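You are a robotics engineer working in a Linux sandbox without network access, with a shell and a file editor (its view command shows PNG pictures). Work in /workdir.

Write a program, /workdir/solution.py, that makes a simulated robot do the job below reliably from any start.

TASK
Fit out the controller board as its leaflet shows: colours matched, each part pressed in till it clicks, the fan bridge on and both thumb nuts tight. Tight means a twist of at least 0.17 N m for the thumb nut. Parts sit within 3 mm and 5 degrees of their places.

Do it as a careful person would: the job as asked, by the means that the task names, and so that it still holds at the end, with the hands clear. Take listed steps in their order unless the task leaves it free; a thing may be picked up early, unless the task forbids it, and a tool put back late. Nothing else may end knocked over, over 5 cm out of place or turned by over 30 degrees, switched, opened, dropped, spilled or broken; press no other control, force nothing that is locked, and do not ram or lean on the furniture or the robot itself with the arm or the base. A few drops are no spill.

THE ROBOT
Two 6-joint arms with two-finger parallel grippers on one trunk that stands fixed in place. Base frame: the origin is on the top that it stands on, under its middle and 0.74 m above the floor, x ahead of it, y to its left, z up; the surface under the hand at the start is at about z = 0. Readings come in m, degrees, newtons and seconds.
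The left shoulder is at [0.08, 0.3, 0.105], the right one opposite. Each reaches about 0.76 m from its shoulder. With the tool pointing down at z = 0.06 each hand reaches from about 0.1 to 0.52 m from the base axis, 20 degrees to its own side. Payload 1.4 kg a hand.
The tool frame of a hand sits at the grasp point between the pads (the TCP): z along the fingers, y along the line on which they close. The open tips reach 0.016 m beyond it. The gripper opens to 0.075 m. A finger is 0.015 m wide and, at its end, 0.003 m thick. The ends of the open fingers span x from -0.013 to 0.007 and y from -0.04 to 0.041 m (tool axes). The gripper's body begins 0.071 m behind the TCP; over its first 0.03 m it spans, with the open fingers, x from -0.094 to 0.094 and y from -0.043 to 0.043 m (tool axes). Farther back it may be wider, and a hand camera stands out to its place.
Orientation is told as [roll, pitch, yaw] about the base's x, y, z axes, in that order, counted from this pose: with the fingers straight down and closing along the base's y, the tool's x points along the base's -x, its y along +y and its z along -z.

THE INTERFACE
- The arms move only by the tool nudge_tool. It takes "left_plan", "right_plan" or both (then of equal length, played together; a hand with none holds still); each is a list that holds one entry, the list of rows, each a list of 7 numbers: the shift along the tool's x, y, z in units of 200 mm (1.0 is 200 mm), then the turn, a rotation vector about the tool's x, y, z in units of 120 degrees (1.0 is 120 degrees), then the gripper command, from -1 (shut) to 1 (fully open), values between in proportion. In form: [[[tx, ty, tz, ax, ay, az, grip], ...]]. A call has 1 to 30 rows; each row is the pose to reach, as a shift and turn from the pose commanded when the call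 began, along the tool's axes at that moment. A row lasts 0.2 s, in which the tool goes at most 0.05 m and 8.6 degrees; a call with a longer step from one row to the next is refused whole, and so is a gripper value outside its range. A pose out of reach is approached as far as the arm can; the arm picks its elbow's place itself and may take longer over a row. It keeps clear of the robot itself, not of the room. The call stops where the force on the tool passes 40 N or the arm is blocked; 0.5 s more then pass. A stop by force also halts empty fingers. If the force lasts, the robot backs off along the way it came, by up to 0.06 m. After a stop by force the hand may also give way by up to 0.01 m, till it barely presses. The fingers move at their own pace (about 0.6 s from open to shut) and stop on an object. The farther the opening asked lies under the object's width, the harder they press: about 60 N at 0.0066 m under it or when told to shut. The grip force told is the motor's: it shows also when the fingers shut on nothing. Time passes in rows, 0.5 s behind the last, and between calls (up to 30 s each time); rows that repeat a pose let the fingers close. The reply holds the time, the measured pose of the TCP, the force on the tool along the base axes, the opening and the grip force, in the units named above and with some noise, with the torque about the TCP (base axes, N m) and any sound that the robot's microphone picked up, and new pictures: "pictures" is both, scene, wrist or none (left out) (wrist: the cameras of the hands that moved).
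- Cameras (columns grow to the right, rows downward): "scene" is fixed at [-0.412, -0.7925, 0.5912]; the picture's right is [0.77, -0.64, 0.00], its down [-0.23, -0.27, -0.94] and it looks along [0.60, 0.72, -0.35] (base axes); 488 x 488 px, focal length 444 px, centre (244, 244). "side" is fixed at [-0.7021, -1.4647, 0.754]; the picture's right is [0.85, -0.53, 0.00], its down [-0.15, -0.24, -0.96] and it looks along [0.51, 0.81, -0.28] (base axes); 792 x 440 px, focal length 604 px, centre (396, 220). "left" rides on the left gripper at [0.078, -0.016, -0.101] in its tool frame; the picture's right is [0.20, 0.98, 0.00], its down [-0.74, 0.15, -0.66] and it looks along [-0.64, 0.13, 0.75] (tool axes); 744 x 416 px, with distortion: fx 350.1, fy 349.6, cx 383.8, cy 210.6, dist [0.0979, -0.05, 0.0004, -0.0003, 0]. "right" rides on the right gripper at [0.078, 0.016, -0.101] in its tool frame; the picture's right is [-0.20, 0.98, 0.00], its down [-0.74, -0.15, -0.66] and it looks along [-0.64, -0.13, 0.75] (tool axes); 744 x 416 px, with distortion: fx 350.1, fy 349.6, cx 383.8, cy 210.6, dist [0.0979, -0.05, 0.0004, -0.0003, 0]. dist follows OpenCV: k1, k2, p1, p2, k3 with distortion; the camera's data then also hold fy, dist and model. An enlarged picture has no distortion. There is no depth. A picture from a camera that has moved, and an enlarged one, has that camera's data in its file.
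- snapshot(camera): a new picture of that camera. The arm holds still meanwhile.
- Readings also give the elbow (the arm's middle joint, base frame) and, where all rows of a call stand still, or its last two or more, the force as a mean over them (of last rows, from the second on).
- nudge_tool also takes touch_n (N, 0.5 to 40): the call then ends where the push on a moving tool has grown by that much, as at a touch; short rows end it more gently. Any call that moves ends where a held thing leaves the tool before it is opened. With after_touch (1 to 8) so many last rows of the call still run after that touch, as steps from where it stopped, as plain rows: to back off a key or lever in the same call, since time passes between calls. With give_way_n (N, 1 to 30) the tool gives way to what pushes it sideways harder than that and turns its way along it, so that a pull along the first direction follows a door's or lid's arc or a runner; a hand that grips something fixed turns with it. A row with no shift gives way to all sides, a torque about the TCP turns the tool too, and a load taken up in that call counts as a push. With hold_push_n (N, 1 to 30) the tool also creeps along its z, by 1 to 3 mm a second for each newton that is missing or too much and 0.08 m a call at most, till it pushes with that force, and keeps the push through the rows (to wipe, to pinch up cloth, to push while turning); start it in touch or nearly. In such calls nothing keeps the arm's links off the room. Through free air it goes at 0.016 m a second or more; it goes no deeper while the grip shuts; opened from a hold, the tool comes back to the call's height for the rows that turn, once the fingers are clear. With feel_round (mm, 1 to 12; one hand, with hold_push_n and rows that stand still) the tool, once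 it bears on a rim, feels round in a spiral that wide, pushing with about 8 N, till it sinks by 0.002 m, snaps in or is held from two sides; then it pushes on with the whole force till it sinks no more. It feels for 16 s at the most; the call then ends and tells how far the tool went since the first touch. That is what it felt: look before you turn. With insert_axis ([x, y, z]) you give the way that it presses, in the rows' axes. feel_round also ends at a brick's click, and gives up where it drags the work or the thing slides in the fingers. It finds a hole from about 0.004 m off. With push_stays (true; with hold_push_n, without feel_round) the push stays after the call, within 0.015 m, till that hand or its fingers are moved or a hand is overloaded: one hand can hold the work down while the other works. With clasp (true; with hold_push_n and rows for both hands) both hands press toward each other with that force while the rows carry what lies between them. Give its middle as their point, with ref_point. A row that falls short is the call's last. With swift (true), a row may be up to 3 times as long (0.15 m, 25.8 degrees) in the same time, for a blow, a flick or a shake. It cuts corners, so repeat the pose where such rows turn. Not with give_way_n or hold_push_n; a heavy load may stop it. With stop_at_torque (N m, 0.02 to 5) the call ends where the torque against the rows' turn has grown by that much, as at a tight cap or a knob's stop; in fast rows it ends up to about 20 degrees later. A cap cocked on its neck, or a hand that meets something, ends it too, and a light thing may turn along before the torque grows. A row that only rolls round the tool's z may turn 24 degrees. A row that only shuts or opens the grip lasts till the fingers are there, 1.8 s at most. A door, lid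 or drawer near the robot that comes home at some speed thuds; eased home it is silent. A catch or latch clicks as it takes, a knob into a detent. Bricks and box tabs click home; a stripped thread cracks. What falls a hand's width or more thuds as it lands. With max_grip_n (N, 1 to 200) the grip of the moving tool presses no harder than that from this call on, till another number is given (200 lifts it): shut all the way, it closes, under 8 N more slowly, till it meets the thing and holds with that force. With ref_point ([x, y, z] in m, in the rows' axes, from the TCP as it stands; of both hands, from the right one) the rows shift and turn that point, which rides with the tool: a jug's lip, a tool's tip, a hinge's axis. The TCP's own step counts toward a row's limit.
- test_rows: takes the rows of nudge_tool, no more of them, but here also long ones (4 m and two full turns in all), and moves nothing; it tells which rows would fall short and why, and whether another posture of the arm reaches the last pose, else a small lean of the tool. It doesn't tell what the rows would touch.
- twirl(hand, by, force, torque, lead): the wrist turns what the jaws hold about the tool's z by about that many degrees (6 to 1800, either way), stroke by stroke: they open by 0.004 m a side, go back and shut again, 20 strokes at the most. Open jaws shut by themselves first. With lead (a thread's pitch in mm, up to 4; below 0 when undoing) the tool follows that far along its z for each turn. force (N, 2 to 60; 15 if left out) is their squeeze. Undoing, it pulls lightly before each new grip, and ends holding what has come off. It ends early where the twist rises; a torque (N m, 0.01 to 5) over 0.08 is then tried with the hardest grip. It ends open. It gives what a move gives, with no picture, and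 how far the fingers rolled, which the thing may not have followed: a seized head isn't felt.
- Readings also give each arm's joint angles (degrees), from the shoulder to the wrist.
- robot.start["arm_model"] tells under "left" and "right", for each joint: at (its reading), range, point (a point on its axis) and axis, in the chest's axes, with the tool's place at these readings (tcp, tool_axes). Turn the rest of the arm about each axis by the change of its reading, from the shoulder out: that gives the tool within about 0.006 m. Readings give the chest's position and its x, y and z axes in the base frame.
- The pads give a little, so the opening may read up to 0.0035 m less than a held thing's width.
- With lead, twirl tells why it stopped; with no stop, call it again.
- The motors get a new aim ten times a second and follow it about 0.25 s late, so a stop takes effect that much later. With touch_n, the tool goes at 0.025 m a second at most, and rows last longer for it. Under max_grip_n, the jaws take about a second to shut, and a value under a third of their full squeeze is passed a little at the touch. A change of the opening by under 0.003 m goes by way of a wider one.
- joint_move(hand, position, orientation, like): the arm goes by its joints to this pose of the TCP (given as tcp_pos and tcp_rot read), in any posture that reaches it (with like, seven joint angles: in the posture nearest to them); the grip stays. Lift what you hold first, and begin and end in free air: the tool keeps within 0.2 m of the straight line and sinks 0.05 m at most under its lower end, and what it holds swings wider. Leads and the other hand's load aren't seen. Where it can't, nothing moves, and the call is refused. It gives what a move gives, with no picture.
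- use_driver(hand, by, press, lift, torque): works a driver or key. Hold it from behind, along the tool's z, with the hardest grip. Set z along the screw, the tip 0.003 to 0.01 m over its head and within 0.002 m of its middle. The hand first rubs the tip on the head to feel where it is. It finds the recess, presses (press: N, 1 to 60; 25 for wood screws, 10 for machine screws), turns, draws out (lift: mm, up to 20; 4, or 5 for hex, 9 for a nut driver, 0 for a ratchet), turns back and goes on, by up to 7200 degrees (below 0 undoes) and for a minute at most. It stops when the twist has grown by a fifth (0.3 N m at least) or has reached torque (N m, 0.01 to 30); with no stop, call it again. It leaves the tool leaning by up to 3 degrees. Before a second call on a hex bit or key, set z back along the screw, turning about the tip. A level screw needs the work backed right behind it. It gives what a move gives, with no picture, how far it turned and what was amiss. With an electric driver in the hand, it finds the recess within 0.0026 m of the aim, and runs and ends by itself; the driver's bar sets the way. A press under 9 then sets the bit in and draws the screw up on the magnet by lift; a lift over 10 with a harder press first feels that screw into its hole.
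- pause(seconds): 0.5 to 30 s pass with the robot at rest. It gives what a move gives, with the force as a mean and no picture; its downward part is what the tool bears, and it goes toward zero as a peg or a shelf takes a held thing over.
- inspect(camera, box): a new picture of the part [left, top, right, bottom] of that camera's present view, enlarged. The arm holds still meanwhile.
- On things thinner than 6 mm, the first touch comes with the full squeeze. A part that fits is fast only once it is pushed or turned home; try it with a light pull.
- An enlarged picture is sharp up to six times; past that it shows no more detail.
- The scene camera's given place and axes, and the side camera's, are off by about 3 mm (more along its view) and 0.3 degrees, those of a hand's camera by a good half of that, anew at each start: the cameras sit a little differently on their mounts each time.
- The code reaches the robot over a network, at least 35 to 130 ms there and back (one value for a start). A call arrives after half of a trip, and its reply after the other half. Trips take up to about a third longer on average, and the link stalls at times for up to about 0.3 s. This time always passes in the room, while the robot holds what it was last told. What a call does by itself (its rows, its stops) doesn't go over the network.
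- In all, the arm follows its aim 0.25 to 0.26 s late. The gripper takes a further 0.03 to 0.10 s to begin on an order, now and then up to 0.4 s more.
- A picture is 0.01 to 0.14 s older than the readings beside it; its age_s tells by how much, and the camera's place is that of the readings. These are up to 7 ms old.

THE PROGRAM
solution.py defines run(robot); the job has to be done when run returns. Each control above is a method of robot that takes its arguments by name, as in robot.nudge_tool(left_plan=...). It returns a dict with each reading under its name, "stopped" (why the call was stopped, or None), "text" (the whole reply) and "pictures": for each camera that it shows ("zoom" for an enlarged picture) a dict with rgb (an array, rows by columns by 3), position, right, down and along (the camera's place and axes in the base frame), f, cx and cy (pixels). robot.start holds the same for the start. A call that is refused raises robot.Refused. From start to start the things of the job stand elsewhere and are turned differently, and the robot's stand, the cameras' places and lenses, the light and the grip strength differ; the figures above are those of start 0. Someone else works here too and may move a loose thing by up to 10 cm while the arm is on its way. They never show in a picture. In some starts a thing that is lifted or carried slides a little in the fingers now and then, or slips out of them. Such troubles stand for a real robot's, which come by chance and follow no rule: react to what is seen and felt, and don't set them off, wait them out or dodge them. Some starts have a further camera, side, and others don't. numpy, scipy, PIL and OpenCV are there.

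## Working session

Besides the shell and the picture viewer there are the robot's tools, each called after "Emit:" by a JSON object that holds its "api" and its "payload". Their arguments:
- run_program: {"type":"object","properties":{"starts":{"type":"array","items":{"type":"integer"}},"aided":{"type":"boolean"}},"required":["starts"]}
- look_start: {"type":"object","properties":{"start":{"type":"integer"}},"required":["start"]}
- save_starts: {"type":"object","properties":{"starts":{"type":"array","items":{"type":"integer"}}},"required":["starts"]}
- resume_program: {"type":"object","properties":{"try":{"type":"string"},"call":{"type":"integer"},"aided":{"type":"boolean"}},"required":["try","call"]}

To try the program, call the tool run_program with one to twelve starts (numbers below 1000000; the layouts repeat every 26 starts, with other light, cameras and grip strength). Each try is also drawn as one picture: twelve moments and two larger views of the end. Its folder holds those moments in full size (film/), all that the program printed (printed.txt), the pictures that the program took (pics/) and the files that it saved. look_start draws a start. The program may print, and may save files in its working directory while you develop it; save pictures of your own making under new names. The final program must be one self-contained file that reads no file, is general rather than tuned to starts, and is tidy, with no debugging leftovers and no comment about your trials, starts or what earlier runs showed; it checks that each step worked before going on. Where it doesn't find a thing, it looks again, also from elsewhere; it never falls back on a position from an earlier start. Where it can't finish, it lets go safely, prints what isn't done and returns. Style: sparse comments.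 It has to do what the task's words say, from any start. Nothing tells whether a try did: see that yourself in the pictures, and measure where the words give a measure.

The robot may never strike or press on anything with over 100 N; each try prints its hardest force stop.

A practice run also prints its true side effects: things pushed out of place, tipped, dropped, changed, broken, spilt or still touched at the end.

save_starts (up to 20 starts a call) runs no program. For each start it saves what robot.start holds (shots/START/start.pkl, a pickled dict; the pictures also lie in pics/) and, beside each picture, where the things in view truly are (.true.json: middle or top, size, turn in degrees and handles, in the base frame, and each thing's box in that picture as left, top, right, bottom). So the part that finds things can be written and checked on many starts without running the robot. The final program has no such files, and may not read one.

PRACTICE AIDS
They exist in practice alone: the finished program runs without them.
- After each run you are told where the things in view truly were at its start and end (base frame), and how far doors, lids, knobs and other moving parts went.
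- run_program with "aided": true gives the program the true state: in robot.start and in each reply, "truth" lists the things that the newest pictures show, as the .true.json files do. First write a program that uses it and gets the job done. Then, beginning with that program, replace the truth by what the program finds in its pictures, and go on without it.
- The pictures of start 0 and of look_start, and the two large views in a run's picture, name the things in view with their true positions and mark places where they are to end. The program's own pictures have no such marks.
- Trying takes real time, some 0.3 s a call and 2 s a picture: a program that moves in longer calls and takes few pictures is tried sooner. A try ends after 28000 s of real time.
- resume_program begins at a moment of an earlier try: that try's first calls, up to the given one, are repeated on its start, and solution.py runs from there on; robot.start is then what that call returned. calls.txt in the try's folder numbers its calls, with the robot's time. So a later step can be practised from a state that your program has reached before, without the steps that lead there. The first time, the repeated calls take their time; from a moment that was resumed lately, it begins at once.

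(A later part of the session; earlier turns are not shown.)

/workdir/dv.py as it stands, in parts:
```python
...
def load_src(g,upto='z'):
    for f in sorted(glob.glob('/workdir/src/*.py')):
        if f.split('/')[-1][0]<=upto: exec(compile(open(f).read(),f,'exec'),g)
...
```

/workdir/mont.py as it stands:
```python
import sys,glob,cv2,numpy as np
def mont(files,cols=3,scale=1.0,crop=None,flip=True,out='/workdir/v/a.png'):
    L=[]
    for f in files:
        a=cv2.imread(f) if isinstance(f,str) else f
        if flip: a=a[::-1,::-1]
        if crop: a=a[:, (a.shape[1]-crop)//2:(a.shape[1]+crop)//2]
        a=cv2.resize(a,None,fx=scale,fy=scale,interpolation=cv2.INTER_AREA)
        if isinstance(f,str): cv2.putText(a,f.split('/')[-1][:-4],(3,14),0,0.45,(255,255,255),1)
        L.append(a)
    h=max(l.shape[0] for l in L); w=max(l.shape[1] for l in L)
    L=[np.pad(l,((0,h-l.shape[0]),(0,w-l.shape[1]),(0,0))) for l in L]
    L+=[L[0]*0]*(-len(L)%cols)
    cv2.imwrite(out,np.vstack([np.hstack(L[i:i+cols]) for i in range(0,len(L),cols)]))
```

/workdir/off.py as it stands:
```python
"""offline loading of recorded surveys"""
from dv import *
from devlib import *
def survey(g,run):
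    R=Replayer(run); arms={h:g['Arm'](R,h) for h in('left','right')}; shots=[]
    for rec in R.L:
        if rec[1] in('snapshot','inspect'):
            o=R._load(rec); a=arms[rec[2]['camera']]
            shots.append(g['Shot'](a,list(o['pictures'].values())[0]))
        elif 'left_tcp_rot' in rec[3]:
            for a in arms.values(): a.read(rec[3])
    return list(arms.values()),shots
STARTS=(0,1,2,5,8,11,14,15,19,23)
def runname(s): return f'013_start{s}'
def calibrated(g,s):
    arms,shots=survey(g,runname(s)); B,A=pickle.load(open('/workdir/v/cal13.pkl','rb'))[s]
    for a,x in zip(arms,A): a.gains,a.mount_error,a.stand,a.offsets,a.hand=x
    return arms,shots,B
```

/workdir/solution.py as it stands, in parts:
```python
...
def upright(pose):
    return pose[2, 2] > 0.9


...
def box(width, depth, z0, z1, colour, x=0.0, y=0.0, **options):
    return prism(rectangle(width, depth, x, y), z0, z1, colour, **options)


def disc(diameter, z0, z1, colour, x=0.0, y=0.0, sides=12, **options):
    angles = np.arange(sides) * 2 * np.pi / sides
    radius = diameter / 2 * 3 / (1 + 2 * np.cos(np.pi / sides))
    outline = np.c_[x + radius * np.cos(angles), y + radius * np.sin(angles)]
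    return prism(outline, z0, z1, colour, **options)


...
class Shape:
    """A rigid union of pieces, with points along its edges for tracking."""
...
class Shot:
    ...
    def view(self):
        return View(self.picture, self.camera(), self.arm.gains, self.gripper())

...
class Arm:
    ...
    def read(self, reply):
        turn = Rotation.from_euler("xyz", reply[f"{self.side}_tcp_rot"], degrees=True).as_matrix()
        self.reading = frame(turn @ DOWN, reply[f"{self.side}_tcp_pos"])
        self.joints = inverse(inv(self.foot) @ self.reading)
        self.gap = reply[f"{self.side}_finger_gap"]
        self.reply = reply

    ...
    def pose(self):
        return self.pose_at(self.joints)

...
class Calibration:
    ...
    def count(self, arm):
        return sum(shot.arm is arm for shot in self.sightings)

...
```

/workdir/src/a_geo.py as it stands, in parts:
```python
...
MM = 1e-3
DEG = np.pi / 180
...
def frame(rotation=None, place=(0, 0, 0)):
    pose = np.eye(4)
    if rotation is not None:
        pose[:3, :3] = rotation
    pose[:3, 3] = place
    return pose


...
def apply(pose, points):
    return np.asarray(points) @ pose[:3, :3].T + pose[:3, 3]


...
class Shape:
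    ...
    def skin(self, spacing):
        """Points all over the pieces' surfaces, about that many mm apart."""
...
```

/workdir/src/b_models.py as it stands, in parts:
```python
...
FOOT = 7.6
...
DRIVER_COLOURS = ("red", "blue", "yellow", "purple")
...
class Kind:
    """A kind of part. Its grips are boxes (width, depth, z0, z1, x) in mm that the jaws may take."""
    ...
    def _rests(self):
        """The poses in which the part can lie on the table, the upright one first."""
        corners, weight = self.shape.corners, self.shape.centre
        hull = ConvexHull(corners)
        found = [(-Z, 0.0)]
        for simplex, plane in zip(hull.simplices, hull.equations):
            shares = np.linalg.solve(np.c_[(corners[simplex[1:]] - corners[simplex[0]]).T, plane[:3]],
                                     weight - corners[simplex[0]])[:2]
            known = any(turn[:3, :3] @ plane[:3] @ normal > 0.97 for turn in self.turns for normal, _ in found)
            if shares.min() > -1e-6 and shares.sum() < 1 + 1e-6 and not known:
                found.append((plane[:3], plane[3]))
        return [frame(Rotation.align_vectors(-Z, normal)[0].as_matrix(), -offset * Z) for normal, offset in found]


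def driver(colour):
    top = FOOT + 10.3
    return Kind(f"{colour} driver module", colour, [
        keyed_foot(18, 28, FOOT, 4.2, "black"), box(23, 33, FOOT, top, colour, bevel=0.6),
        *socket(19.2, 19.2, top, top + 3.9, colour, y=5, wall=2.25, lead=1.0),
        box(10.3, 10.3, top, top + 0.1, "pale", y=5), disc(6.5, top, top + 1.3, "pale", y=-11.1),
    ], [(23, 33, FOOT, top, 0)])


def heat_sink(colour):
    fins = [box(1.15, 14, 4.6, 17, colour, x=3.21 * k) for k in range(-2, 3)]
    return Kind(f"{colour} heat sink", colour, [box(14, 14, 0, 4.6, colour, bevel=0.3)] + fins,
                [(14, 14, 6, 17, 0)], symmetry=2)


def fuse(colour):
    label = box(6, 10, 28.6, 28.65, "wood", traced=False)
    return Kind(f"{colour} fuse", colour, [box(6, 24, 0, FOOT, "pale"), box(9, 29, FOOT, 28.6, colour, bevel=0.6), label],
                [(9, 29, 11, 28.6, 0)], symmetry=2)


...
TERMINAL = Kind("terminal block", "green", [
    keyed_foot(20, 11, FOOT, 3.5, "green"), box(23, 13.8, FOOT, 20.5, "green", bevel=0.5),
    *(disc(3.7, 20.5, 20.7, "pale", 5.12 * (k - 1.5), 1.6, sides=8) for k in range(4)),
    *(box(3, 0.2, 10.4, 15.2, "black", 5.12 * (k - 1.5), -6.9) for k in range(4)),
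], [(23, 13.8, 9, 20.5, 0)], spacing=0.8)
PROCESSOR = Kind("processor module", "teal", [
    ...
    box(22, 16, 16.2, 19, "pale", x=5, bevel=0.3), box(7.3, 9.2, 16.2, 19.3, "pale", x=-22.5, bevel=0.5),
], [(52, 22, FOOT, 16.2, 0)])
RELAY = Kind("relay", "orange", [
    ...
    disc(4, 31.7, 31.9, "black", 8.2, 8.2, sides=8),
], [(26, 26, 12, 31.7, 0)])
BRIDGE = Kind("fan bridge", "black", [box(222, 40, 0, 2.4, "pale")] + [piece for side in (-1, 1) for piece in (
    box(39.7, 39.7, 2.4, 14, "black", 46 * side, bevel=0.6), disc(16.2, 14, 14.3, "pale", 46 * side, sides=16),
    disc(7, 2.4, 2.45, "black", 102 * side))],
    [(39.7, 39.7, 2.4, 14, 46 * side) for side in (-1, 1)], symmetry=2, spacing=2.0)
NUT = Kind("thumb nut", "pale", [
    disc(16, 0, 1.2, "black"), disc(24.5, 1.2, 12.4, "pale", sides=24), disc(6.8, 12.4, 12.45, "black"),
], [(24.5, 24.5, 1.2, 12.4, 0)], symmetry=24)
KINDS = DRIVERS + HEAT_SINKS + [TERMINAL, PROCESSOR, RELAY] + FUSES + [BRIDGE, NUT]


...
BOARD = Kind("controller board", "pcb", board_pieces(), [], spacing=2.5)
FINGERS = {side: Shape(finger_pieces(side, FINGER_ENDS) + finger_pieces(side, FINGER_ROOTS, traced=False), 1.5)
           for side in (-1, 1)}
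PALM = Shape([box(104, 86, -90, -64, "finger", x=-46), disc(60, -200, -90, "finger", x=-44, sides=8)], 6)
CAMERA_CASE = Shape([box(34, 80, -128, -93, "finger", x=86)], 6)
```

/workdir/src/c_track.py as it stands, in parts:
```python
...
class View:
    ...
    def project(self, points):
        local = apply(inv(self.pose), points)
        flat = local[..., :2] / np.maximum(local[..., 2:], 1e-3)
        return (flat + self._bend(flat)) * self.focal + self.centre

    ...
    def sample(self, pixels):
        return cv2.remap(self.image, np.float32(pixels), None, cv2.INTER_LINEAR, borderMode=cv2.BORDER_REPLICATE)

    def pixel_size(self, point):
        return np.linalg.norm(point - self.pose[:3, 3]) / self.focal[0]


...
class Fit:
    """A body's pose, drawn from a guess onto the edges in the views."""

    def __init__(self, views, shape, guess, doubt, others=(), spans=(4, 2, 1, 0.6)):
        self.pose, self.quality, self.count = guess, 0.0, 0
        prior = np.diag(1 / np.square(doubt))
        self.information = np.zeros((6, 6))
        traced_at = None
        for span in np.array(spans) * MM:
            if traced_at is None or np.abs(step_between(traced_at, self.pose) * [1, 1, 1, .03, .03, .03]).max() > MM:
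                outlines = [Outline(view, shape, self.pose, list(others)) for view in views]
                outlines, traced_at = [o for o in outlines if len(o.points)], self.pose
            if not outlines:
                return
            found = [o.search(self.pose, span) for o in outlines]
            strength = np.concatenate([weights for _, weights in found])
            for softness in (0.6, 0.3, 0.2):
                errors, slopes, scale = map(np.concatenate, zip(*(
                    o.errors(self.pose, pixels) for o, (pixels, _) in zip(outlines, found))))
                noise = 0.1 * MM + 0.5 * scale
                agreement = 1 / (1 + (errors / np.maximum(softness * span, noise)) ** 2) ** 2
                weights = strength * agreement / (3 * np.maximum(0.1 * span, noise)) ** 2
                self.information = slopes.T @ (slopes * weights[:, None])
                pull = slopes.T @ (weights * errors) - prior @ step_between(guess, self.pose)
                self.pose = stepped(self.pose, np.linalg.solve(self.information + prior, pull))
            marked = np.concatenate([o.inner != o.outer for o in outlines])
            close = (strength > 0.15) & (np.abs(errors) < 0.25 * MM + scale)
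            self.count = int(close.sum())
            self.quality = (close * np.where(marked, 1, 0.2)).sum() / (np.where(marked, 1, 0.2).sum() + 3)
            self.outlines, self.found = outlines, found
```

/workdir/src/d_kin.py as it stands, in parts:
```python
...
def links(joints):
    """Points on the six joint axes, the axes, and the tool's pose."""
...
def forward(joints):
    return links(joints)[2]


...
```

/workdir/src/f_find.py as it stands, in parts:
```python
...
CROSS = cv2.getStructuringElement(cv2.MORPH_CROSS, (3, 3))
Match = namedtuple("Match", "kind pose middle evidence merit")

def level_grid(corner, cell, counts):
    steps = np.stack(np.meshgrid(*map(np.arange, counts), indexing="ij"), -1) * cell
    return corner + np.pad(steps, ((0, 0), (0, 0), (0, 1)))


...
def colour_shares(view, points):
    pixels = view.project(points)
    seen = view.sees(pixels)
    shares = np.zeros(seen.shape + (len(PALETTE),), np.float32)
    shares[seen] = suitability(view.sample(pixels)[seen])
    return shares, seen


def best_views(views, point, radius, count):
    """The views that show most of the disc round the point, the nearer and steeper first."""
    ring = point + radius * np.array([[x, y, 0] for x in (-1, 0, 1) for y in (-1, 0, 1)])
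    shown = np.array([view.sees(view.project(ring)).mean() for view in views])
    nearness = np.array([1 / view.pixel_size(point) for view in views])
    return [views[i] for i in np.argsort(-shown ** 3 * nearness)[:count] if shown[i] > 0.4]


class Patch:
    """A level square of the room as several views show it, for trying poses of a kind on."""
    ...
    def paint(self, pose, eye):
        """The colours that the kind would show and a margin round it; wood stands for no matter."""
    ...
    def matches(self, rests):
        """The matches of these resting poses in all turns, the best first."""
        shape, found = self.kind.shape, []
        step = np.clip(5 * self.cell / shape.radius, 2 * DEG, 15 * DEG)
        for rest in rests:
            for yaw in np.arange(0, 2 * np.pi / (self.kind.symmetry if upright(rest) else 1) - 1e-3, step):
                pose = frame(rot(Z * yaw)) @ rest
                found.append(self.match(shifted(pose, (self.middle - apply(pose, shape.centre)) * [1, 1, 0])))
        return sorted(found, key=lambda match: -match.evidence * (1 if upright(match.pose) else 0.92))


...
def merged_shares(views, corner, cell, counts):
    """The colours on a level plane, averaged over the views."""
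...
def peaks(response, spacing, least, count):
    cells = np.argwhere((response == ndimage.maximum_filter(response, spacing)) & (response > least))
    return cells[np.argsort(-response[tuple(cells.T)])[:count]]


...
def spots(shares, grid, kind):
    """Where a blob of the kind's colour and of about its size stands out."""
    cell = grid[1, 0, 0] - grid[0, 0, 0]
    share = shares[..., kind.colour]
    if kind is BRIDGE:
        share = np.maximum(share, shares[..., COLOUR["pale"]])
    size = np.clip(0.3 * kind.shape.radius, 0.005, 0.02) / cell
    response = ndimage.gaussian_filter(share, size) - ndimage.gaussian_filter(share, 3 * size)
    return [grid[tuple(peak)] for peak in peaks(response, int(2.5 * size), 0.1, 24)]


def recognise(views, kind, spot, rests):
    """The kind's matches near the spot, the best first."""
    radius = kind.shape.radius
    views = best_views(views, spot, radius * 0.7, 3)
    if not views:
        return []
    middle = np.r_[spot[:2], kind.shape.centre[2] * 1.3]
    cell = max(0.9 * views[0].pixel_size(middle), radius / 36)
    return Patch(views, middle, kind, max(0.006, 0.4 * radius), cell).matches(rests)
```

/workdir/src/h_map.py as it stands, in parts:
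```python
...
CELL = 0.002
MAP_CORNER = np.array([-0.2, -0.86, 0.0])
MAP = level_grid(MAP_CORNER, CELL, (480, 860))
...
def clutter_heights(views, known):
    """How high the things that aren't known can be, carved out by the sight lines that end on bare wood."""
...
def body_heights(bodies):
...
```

```bash
cd /workdir && cat > t7.py <<'EOF'
from dv import *
import re,collections
load_src(globals(),'e')
D=pickle.load(open('runs/014_start0/self.pkl','rb'))
print(collections.Counter(re.sub(r'[-\d.]+','#',t)[:170] for q,t in D).most_common(8))
Q=np.array([q for q,t in D]); bad=np.array(['every row' not in t for q,t in D]); T=forward(Q); P=links(Q)[0]
pts=np.vstack([PALM.skin(12),CAMERA_CASE.skin(10)]+[FINGERS[s].skin(8)+Y*s*.03 for s in FINGERS])
W=np.einsum('nij,pj->npi',T[:,:3,:3],pts)+T[:,None,:3,3]
def seg(W,a,b):
    a=np.broadcast_to(a,(len(W),3))[:,None]; b=np.broadcast_to(b,(len(W),3))[:,None]; t=np.clip(((W-a)*(b-a)).sum(2)/((b-a)**2).sum(2),0,1)
    return np.linalg.norm(W-a-t[...,None]*(b-a),axis=2).min(1)
col=seg(W,np.zeros(3),Z*.105); up=seg(W,P[:,1],P[:,2]); fore=seg(W,P[:,2],P[:,3]); mast=seg(W,np.array([-.09,.3,0]),np.array([-.09,.3,.5])); oth=seg(W,np.array([0,.6,0]),np.array([0,.6,.3]))
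im=np.full((700,1500,3),255,np.uint8); near=np.arange(len(Q))<1600
for i in range(len(Q)):
    c=(0,0,255) if bad[i] else (0,150,0)
    cv2.circle(im,(int(col[i]*2500),int(700-up[i]*2500)),2,c,-1) if near[i] else None
    cv2.circle(im,(int(750+(T[i,1,3])*1000+150),int(600-T[i,0,3]*1000)),2,c,-1)
cv2.imwrite('v/a.png',im); print(bad.sum())
m=np.minimum(col,up); 
for lo in np.arange(0,.13,.01): s=(m>=lo)&(m<lo+.01); print(round(lo,2),s.sum(),bad[s].sum(),end=' | ')
s=bad&(m>.07); print(); print(np.c_[Q[s]/DEG,col[s]*1e3,up[s]*1e3,fore[s]*1e3,mast[s]*1e3,oth[s]*1e3][:25].round())
EOF
python t7.py
```

```text
[('every row is in reach', 1347), ("right hand would fall short: row # (row #: the arm would meet the robot's body; short by # m and # degrees; no clear posture reaches the last pose from here)", 267), ("right hand would fall short: row # (row #: the arm would meet the robot's body; short by # m and # degrees; no clear posture reaches the last pose from here; it does with", 173), ("right hand would fall short: row #, #, #, # (row #: the arm would meet the robot's body; short by # m and # degrees; no clear posture reaches the last pose from here)", 114), ("right hand would fall short: row #, #, #, # (row #: the arm would meet the robot's body; short by # m and # degrees; no clear posture reaches the last pose from here; it ", 67), ("right hand would fall short: row #, #, #, # (row #: the arm would meet the robot's body; short by # m and # degrees; another posture of the arm reaches the last pose)", 38), ("right hand would fall short: row #, # (row #: the arm would meet the robot's body; short by # m and # degrees; no clear posture reaches the last pose from here; it does w", 24), ("right hand would fall short: row #, # (row #: the arm would meet the robot's body; short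 by # m and # degrees; no clear posture reaches the last pose from here)", 23)]
853
0.0 179 175 | 0.01 106 95 | 0.02 80 61 | 0.03 80 50 | 0.04 86 43 | 0.05 78 29 | 0.06 68 13 | 0.07 93 11 | 0.08 85 5 | 0.09 86 8 | 0.1 98 13 | 0.11 121 13 | 0.12 97 16 | 
[[ -87.    3.  112.   79.   50. -112.  200.  177.   29.  511.  792.]
 [ -89.  -27.  135.   61.   47.  -75.  124.  104.   29.  413.  716.]
 [  86.  -18.  125.   73.   96.   99.  150.  131.   40.   43.  345.]
 [  98.   -9.  136.   59.  123.   99.  145.  127.   30.   58.  341.]
 [ -74.  -34.  153.   39.   50.  -58.   90.   75.   29.  390.  686.]
 [ 109.   -7.  138.   50.  108.  -86.  166.  148.   37.   58.  322.]
 [ 101.   -4.  132.   49.  132.   86.  183.  165.   28.   38.  304.]
 [  95.  -27.  140.   66.   87.  -77.   90.   72.   40.  101.  401.]
 [ 104.  -19.  134.   76.  113.  -63.  107.   90.   34.  101.  396.]
 [ -92.  -11.  128.   66.   46.  -95.  155.  136.   28.  465.  752.]
 [ -90.   15.  124.   66.   71.   36.  146.  102.   36.  445.  717.]
 [  72.   -7.  133.   53.   72.   94.  178.  158.   37.   20.  300.]
 [ 130.   -4.  140.   59.  115.  -57.  113.   96.   34.   89.  378.]
 [  90.   -4.  126.   58.   96.  -98.  196.  176.   41.   44.  298.]
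 [ -83.    5.  120.   54.   82.   92.  234.  213.   40.  544.  820.]
 [  91.  -18.  139.   67.  123.  105.  110.   92.   30.   71.  377.]
 [ 114.   -8.  133.   62.  101.  -54.  125.  105.   39.   63.  365.]
 [  39.   -7.  147.   58.   64.   54.   85.   71.   33.  130.  404.]
 [ -54.  -18.  124.   82.  112.  110.  135.  116.   33.  430.  695.]
 [  87.    9.   97.   73.   90.   25.  195.  123.   41.   33.  219.]
 [  88.    1.  122.   75.  129.  116.  174.  154.   30.   35.  296.]
 [  89.    9.  120.   52.   98.  -80.  227.  207.   40.   51.  263.]
 [  89.  -25.  126.   83.  106.  105.  118.   99.   34.   75.  385.]
 [  99.   30.   92.   81.  100.  -23.  216.  115.   37.   19.  204.]
 [ 124.    1.  125.   70.  111.  -51.  143.  123.   36.   58.  351.]]
```

View /workdir/v/a.png

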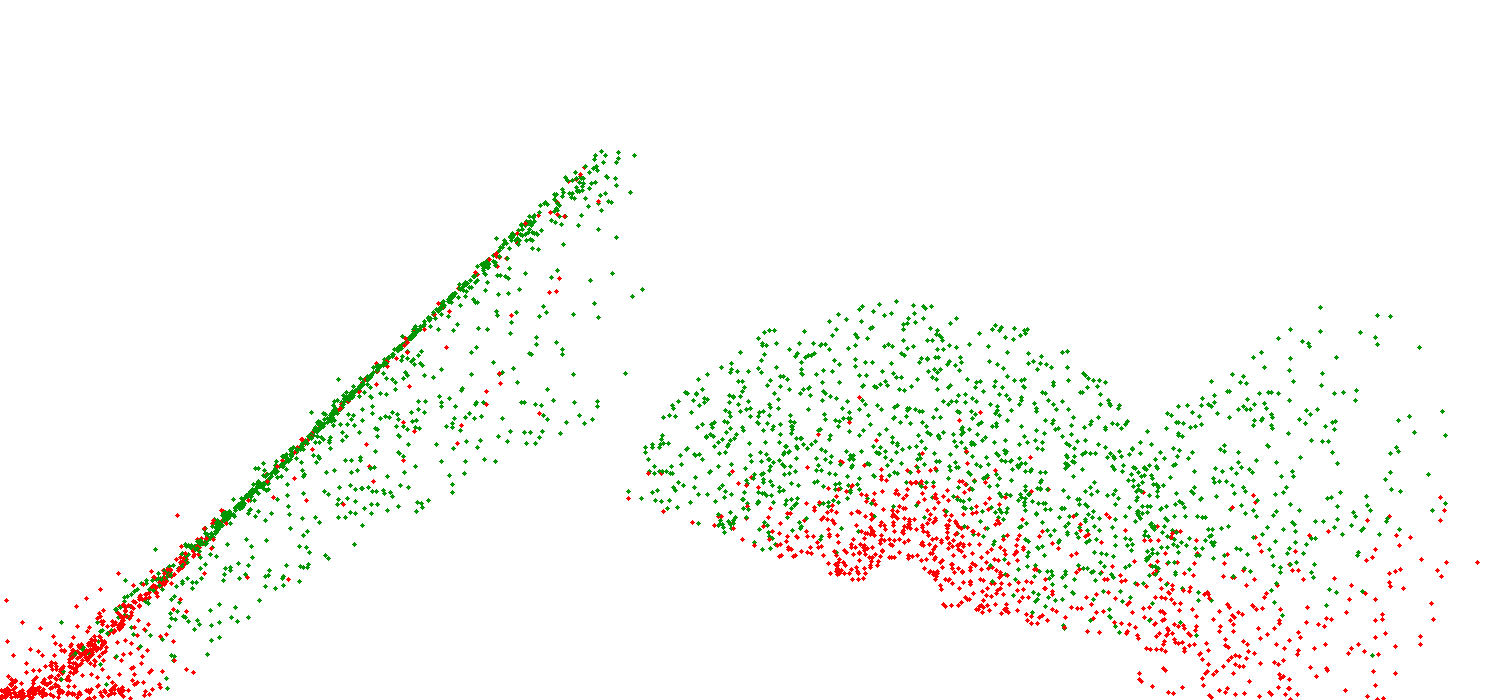

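```bash
cd /workdir
cat build.py && python - <<'EOF'
s=open('/workdir/src/b_models.py').read()
s=s.replace("[(23, 33, FOOT, top, 0)])","[(23, 33, 10, top, 0)])").replace("[(14, 14, 6, 17, 0)]","[(14, 14, 6.7, 17, 0)]").replace("[(9, 29, 11, 28.6, 0)]","[(9, 29, 13, 28.6, 0)]")
s=s.replace("[(23, 13.8, 9, 20.5, 0)]","[(23, 13.8, 10, 20.5, 0)]").replace("[(52, 22, FOOT, 16.2, 0)]","[(52, 22, 9.7, 16.2, 0)]").replace("[(26, 26, 12, 31.7, 0)]","[(26, 26, 15, 31.7, 0)]")
s=s.replace("[(39.7, 39.7, 2.4, 14, 46 * side)","[(39.7, 39.7, 5, 14, 46 * side)").replace("[(24.5, 24.5, 1.2, 12.4, 0)]","[(24.5, 24.5, 3.5, 12.4, 0)]")
s=s.replace('CAMERA_CASE =','ARM_FOOT = Shape([box(76, 204, 0, 20, "finger"), disc(80, 20, 70, "finger")], 50)\nMAST = np.array([-0.03, 0.0, 0.0])\nCAMERA_CASE =')
open('/workdir/src/b_models.py','w').write(s)
s=open('/workdir/src/c_track.py').read()
s=s.replace("others=(), spans=(4, 2, 1, 0.6)):","others=(), spans=(4, 2, 1, 0.6), axes=np.eye(3)):")
s=s.replace("        prior = np.diag(1 / np.square(doubt))\n","        axes = np.kron(np.eye(2), axes)\n        prior = axes @ np.diag(1 / np.square(doubt)) @ axes.T\n")
open('/workdir/src/c_track.py','w').write(s)
EOF
cat > build.py <<'EOF'
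import glob,sys
args=sys.argv[1:]; final=args[:1]==['final']
s=''.join(open(f).read() for f in sorted(glob.glob('/workdir/src/*.py')))
if final: s=''.join(l for l in s.splitlines(True) if not l.rstrip().endswith('#dev'))
else: s+=''.join('\n\n'+open('/workdir/'+f).read() for f in args)
open('/workdir/solution.py','w').write(s); print(s.count('\n'),'lines')
EOF
cat >> src/h_map.py <<'EOF'


def survey_parts(views, wanted, known):
    """The best matches for the wanted kinds, apart from each other and from the known bodies."""
    shares, grid = merged_shares(views, MAP_CORNER + Z * 0.012, CELL, MAP.shape[:2])
    reach = np.hypot(MAP[..., 0] - 0.06, np.abs(MAP[..., 1]) - 0.3)
    shares[(body_heights(known) > 0) | (reach > 0.66) | (MAP[..., 0] < 0.02)] = 0
    places = [(kind, spot) for kind in KINDS if kind in wanted for spot in spots(shares, grid, kind)]
    matches = [match for kind, spot in places for match in recognise(views, kind, spot, kind.rests[:1])[:1]]
    left = list(wanted)
    sure = choose([match for match in matches if match.merit > 0.66], left)
    matches += [match for kind, spot in places if kind in left and kind is not BRIDGE and apart(spot, sure)
                for match in recognise(views, kind, spot, kind.rests)[:1]]
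    return sure + choose([match for match in matches if match.merit > 0.3 and apart(match.middle, sure)], left)


def apart(spot, matches):
    return all(np.linalg.norm((spot - match.middle)[:2]) > min(0.015, 1.2 * match.kind.shape.radius) for match in matches)


def choose(matches, left):
    """Takes the best matches for the kinds that are left, and strikes those off."""
    chosen = []
    for match in sorted(matches, key=lambda match: -match.merit):
        if match.kind in left and apart(match.middle, chosen):
            chosen.append(match)
            left.remove(match.kind)
    return chosen
EOF
python - <<'EOF'
s=open('/workdir/src/f_find.py').read()
s=s.replace('''    return Patch(views, middle, kind, max(0.006, 0.4 * radius), cell).matches(rests)
''','''    return Patch(views, middle, kind, max(0.006, radius * (0.8 if kind is BRIDGE else 0.4)), cell).matches(rests)
''').replace("peaks(response, int(2.5 * size), 0.1, 24)","peaks(response, int(2.5 * size), 0.1, 60 if kind is NUT else 20)")
open('/workdir/src/f_find.py','w').write(s)
EOF
cat > t6.py <<'EOF'
from off import *
load_src(globals(),'h')
GT=pickle.load(open('v/gt13.pkl','rb')); out={}
for s in STARTS:
    arms,shots,B=calibrated(globals(),s); t=time.time(); V=[sh.view() for sh in shots]
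    known=[(BOARD.shape,B)]+[(ARM_FOOT,a.foot) for a in arms]
    U=survey_parts(V,KINDS+[TERMINAL]*3+[NUT],known); bad=[]
    for n,P,ok in GT[s]:
        if not any(u.kind.name==n and np.linalg.norm(u.middle[:2]-P[:2,3])<.008 and upright(u.pose) for u in U): bad.append(n)
    print(s,len(U),round(time.time()-t),'bad',bad,[(u.kind.name[:12],round(float(u.merit),2),round(float(u.pose[2,2]),1)) for u in U if u.merit<.66 or not upright(u.pose)],[u.middle[:2].round(2).tolist() for u in U if u.kind is NUT])
    out[s]=([(u.kind.name,u.pose) for u in U],clutter_heights(V,known+[(u.kind.shape,u.pose) for u in U]))
pickle.dump(out,open('v/inv13.pkl','wb'))
EOF
python t6.py
```

```text
import glob,sys
s=''.join(open(f).read() for f in sorted(glob.glob('/workdir/src/*.py')))
for f in sys.argv[1:]: s+='\n\n'+open(f).read()
open('/workdir/solution.py','w').write(s)
print(len(s.split('\n')),'lines')
0 20 29 bad ['red fuse'] [('red fuse', 0.99, 0.0), ('terminal blo', 0.66, 1.0)] [[0.42, -0.43], [0.44, -0.83]]
1 20 23 bad [] [] [[0.43, -0.29], [0.31, -0.27]]
2 20 21 bad ['fan bridge'] [('terminal blo', 0.63, 1.0), ('fan bridge', 0.48, 1.0)] [[0.48, -0.33], [0.47, -0.25]]
5 20 34 bad ['yellow driver module'] [('yellow drive', 0.62, 0.3)] [[0.21, -0.06], [0.16, -0.15]]
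8 20 27 bad [] [('thumb nut', 0.63, 1.0)] [[0.45, 0.02], [0.23, 0.15]]
11 20 35 bad ['yellow driver module'] [('yellow drive', 0.68, 0.3)] [[0.43, -0.17], [0.53, -0.21]]
14 19 24 bad ['terminal block'] [('red fuse', 0.64, 1.0)] [[0.5, 0.34], [0.45, 0.07]]
15 20 46 bad [] [('processor mo', 0.59, 1.0)] [[0.45, -0.11], [0.14, 0.05]]
19 20 25 bad [] [('terminal blo', 0.62, 1.0)] [[0.5, -0.26], [0.48, -0.81]]
23 20 32 bad ['terminal block'] [('terminal blo', 0.8, -1.0), ('yellow drive', 0.63, 1.0), ('terminal blo', 0.62, 1.0)] [[0.49, -0.17], [0.35, -0.16]]
```

```bash
cd /workdir && python - <<'EOF'
s=open('/workdir/src/b_models.py').read()
a=s.index('NUT = Kind'); b=s.index('KINDS =')
s=s[:a]+'''NUT = Kind("thumb nut", "pale", [
    disc(24.5, 0, 12.3, "wood", sides=24, traced=False), disc(24.5, 12.3, 12.4, "pale", sides=24),
    disc(6.8, 12.4, 12.45, "black"),
], [(24.5, 24.5, 3.5, 12.4, 0)], symmetry=24)
'''+s[b:]
open('/workdir/src/b_models.py','w').write(s)
s=open('/workdir/src/f_find.py').read()
a=s.index('def recognise(')
s=s[:a]+'''def recognise(views, kind, spot, rests, others=()):
    """The kind's best match near the spot, its merit judged by colours and edges; None if nothing suits."""
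    radius = kind.shape.radius
    views = best_views(views, spot, radius * 0.7, 3)
    if not views:
        return None
    middle = np.r_[spot[:2], kind.shape.centre[2] * 1.3]
    cell = max(0.9 * views[0].pixel_size(middle), radius / 36)
    patch = Patch(views, middle, kind, max(0.006, radius * (0.8 if kind is BRIDGE else 0.4)), cell)
    rivals = [patch.matches([rest])[0] for rest in rests]
    most = max(match.evidence for match in rivals)
    judged = []
    for match in rivals:
        if match.merit > 0.25 and match.evidence > 0.7 * most:
            fit = Fit(views, kind.shape, match.pose, RESTING, others, spans=np.array([3, 2, 1, 0.7]) * max(cell / MM, 1) ** 0.5)
            match = patch.match(fit.pose)
            merit = (match.merit + fit.quality) / 2 * (1 if upright(fit.pose) else 0.85)
            judged.append(match._replace(pose=fit.pose, middle=apply(fit.pose, kind.shape.centre), merit=merit))
    return max(judged, key=lambda match: match.merit * match.evidence, default=None)
'''
s=s.replace("key=lambda match: -match.evidence * (1 if upright(match.pose) else 0.92))","key=lambda match: -match.evidence)")
s=s.replace('Match = namedtuple','RESTING = (0.004, 0.004, 0.0007, 0.005, 0.005, 0.15)\nMatch = namedtuple')
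open('/workdir/src/f_find.py','w').write(s)
s=open('/workdir/src/h_map.py').read()
s=s.replace('''    matches = [match for kind, spot in places for match in recognise(views, kind, spot, kind.rests[:1])[:1]]
    left = list(wanted)
    sure = choose([match for match in matches if match.merit > 0.66], left)
    matches += [match for kind, spot in places if kind in left and kind is not BRIDGE and apart(spot, sure)
                for match in recognise(views, kind, spot, kind.rests)[:1]]
    return sure + choose([match for match in matches if match.merit > 0.3 and apart(match.middle, sure)], left)
''','''    left, chosen = list(wanted), []
    for least, rests in ((0.65, 1), (0.35, None)):
        matches = [recognise(views, kind, spot, kind.rests[:rests]) for kind, spot in places
                   if kind in left and apart(spot, chosen)]
        for match in sorted(filter(None, matches), key=lambda match: -match.merit):
            if match.merit > least and match.kind in left and apart(match.middle, chosen):
                chosen.append(match)
                left.remove(match.kind)
    return chosen
''')
s=s[:s.index('def choose(')].rstrip()+'\n'
open('/workdir/src/h_map.py','w').write(s)
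s=open('/workdir/src/b_models.py').read()
s=s.replace('''        return [frame(Rotation.align_vectors''','''        return [frame(Rotation.align_vectors''')
open('/workdir/src/b_models.py','w').write(s)
EOF
python -c "
from dv import *
load_src(globals(),'d')
for k in KINDS: print(k.name,[ (r[2,:3].round(2).tolist()) for r in k.rests] if 'red' in k.name or k.name.split()[0] not in DRIVER_COLOURS else '')" | grep '\[' ; sed -i 's/u.merit<.66/u.merit<.62/' t6.py; python t6.py
```

```text
red driver module [[0.0, 0.0, 1.0], [0.95, 0.0, 0.31], [-0.0, -1.0, 0.0], [-1.0, 0.0, 0.0], [1.0, 0.0, 0.0], [0.0, 1.0, 0.0], [0.0, 0.95, 0.31], [-0.95, 0.0, 0.31], [-0.0, -0.9, -0.44], [-0.0, 0.0, -1.0], [-0.0, -0.95, 0.31]]
red heat sink [[0.0, 0.0, 1.0], [-0.0, 0.0, -1.0], [0.0, 1.0, 0.0], [1.0, 0.0, -0.0]]
terminal block [[0.0, 0.0, 1.0], [-0.0, -1.0, 0.0], [1.0, 0.0, 0.0], [-1.0, 0.0, 0.0], [0.0, 1.0, 0.04], [0.0, 0.03, -1.0]]
processor module [[0.0, 0.0, 1.0], [-0.0, -1.0, 0.0], [1.0, 0.0, 0.02], [-0.0, -0.93, 0.37], [-1.0, 0.0, 0.0], [0.0, 1.0, 0.0], [0.93, 0.0, 0.37], [0.0, 0.93, 0.37], [-0.93, 0.0, 0.37], [-0.0, -0.68, -0.73], [-0.01, 0.0, -1.0], [0.0, 0.68, -0.73]]
relay [[0.0, 0.0, 1.0], [0.0, 0.01, -1.0], [-0.57, -0.57, 0.6], [-0.0, -1.0, 0.0], [1.0, 0.0, 0.0], [0.0, 1.0, 0.0], [-1.0, 0.0, 0.0]]
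red fuse [[0.0, 0.0, 1.0], [-1.0, 0.0, 0.0], [0.0, 1.0, 0.0], [-0.0, 0.0, -1.0]]
fan bridge [[0.0, 0.0, 1.0], [0.0, 1.0, -0.01], [-0.0, 0.0, -1.0]]
thumb nut [[0.0, 0.0, 1.0], [-0.92, 0.38, -0.0], [-0.0, 0.0, -1.0]]
0 20 42 bad ['red fuse'] [('red fuse', 0.68, 0.0), ('blue heat si', 0.58, 1.0)] [[0.42, -0.43], [0.32, -0.43]]
1 20 27 bad [] [] [[0.43, -0.29], [0.31, -0.27]]
2 20 67 bad ['fan bridge'] [('terminal blo', 0.6, 1.0), ('fan bridge', 0.56, -1.0)] [[0.47, -0.25], [0.48, -0.33]]
5 20 29 bad [] [] [[0.22, -0.06], [0.16, -0.15]]
8 20 25 bad [] [] [[0.45, 0.03], [0.23, 0.15]]
11 20 30 bad [] [('terminal blo', 0.62, 1.0)] [[0.43, -0.17], [0.53, -0.21]]
14 19 33 bad ['terminal block'] [('red fuse', 0.54, 1.0)] [[0.44, 0.07], [0.5, 0.34]]
15 20 47 bad [] [('processor mo', 0.6, 1.0)] [[0.45, -0.11], [0.15, 0.05]]
19 20 30 bad [] [] [[0.5, -0.26], [0.14, -0.1]]
23 20 31 bad ['terminal block'] [('terminal blo', 0.61, 1.0), ('terminal blo', 0.54, -1.0)] [[0.49, -0.17], [0.35, -0.15]]
```

```bash
cd /workdir && python - <<'EOF'
s=open('/workdir/src/b_models.py').read()
s=s.replace("corners, weight = self.shape.corners, self.shape.centre\n","corners = self.shape.corners\n        weight = np.average(self.shape.centres, 0, [np.ptp(piece.corners, axis=0).prod() for piece in self.shape.pieces])\n")
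open('/workdir/src/b_models.py','w').write(s)
EOF
cat > t5.py <<'EOF'
from off import *
from mont import mont
load_src(globals(),'h')
print([len(k.rests) for k in KINDS])
GT=pickle.load(open('v/gt13.pkl','rb')); K={k.name:k for k in KINDS}
RGB=np.array([(190,160,115),(180,42,34),(40,65,145),(205,160,40),(100,45,125),(65,150,70),(35,130,115),(215,100,40),(50,95,60),(20,20,20),(200,200,200),(70,66,58),(255,0,255)],np.uint8)
rows=[]
for s,name in ((2,'fan bridge'),(23,'terminal block'),(15,'processor module')):
    arms,shots,B=calibrated(globals(),s); V=[sh.view() for sh in shots]; k=K[name]; G=[P for n,P,ok in GT[s] if n==name]
    shares,grid=merged_shares(V,MAP_CORNER+Z*.012,CELL,MAP.shape[:2]); shares[body_heights([(BOARD.shape,B)])>0]=0
    R=[recognise(V,k,P[:3,3],k.rests[:1]) for P in G]; print([round(r.merit,2) for r in R]); P=G[np.argmin([r.merit for r in R])]
    print(sorted(round(np.linalg.norm((p-P[:3,3])[:2]),3) for p in spots(shares,grid,k))[:3])
    vs=best_views(V,P[:3,3],k.shape.radius*.7,3); c=max(.001,k.shape.radius/36); pa=Patch(vs,np.r_[P[:2,3],k.shape.centre[2]*1.3],k,.007,c); m=pa.matches(k.rests[:1])[0]; print(name,P[:2,3],m.middle[:2],m.merit,len(vs))
    g=level_grid(pa.middle-np.array([pa.half,pa.half,0])*c,c,[2*pa.half+1]*2); r=[]
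    for v in (vs*3)[:3]:
        sh,seen=colour_shares(v,g); r+=[np.clip(v.sample(v.project(g)),0,255).astype(np.uint8),RGB[sh.argmax(2)]*seen[...,None],RGB[pa.paint(P,v.pose[:3,3])]]
    rows+=[cv2.resize(x[...,::-1],(180,180),interpolation=cv2.INTER_NEAREST) for x in r]
mont(rows,9,1,flip=False)
EOF
python t5.py
```

```text
[11, 11, 11, 11, 4, 4, 4, 4, 6, 12, 7, 4, 4, 4, 3, 3]
[np.float64(0.89)]
[np.float64(0.148), np.float64(0.279), np.float64(0.297)]
fan bridge [ 0.45 -0.03] [ 0.45 -0.03] 0.7997303133709035 3
[np.float64(0.62), np.float64(0.74), np.float64(0.76), np.float64(0.61)]
[np.float64(0.005), np.float64(0.329), np.float64(0.359)]
terminal block [ 0.11 -0.11] [ 0.11 -0.11] 0.6327470267146549 3
[np.float64(0.72)]
[np.float64(0.015), np.float64(0.018), np.float64(0.23)]
processor module [0.37 0.22] [0.37 0.23] 0.8181556062987906 3
```

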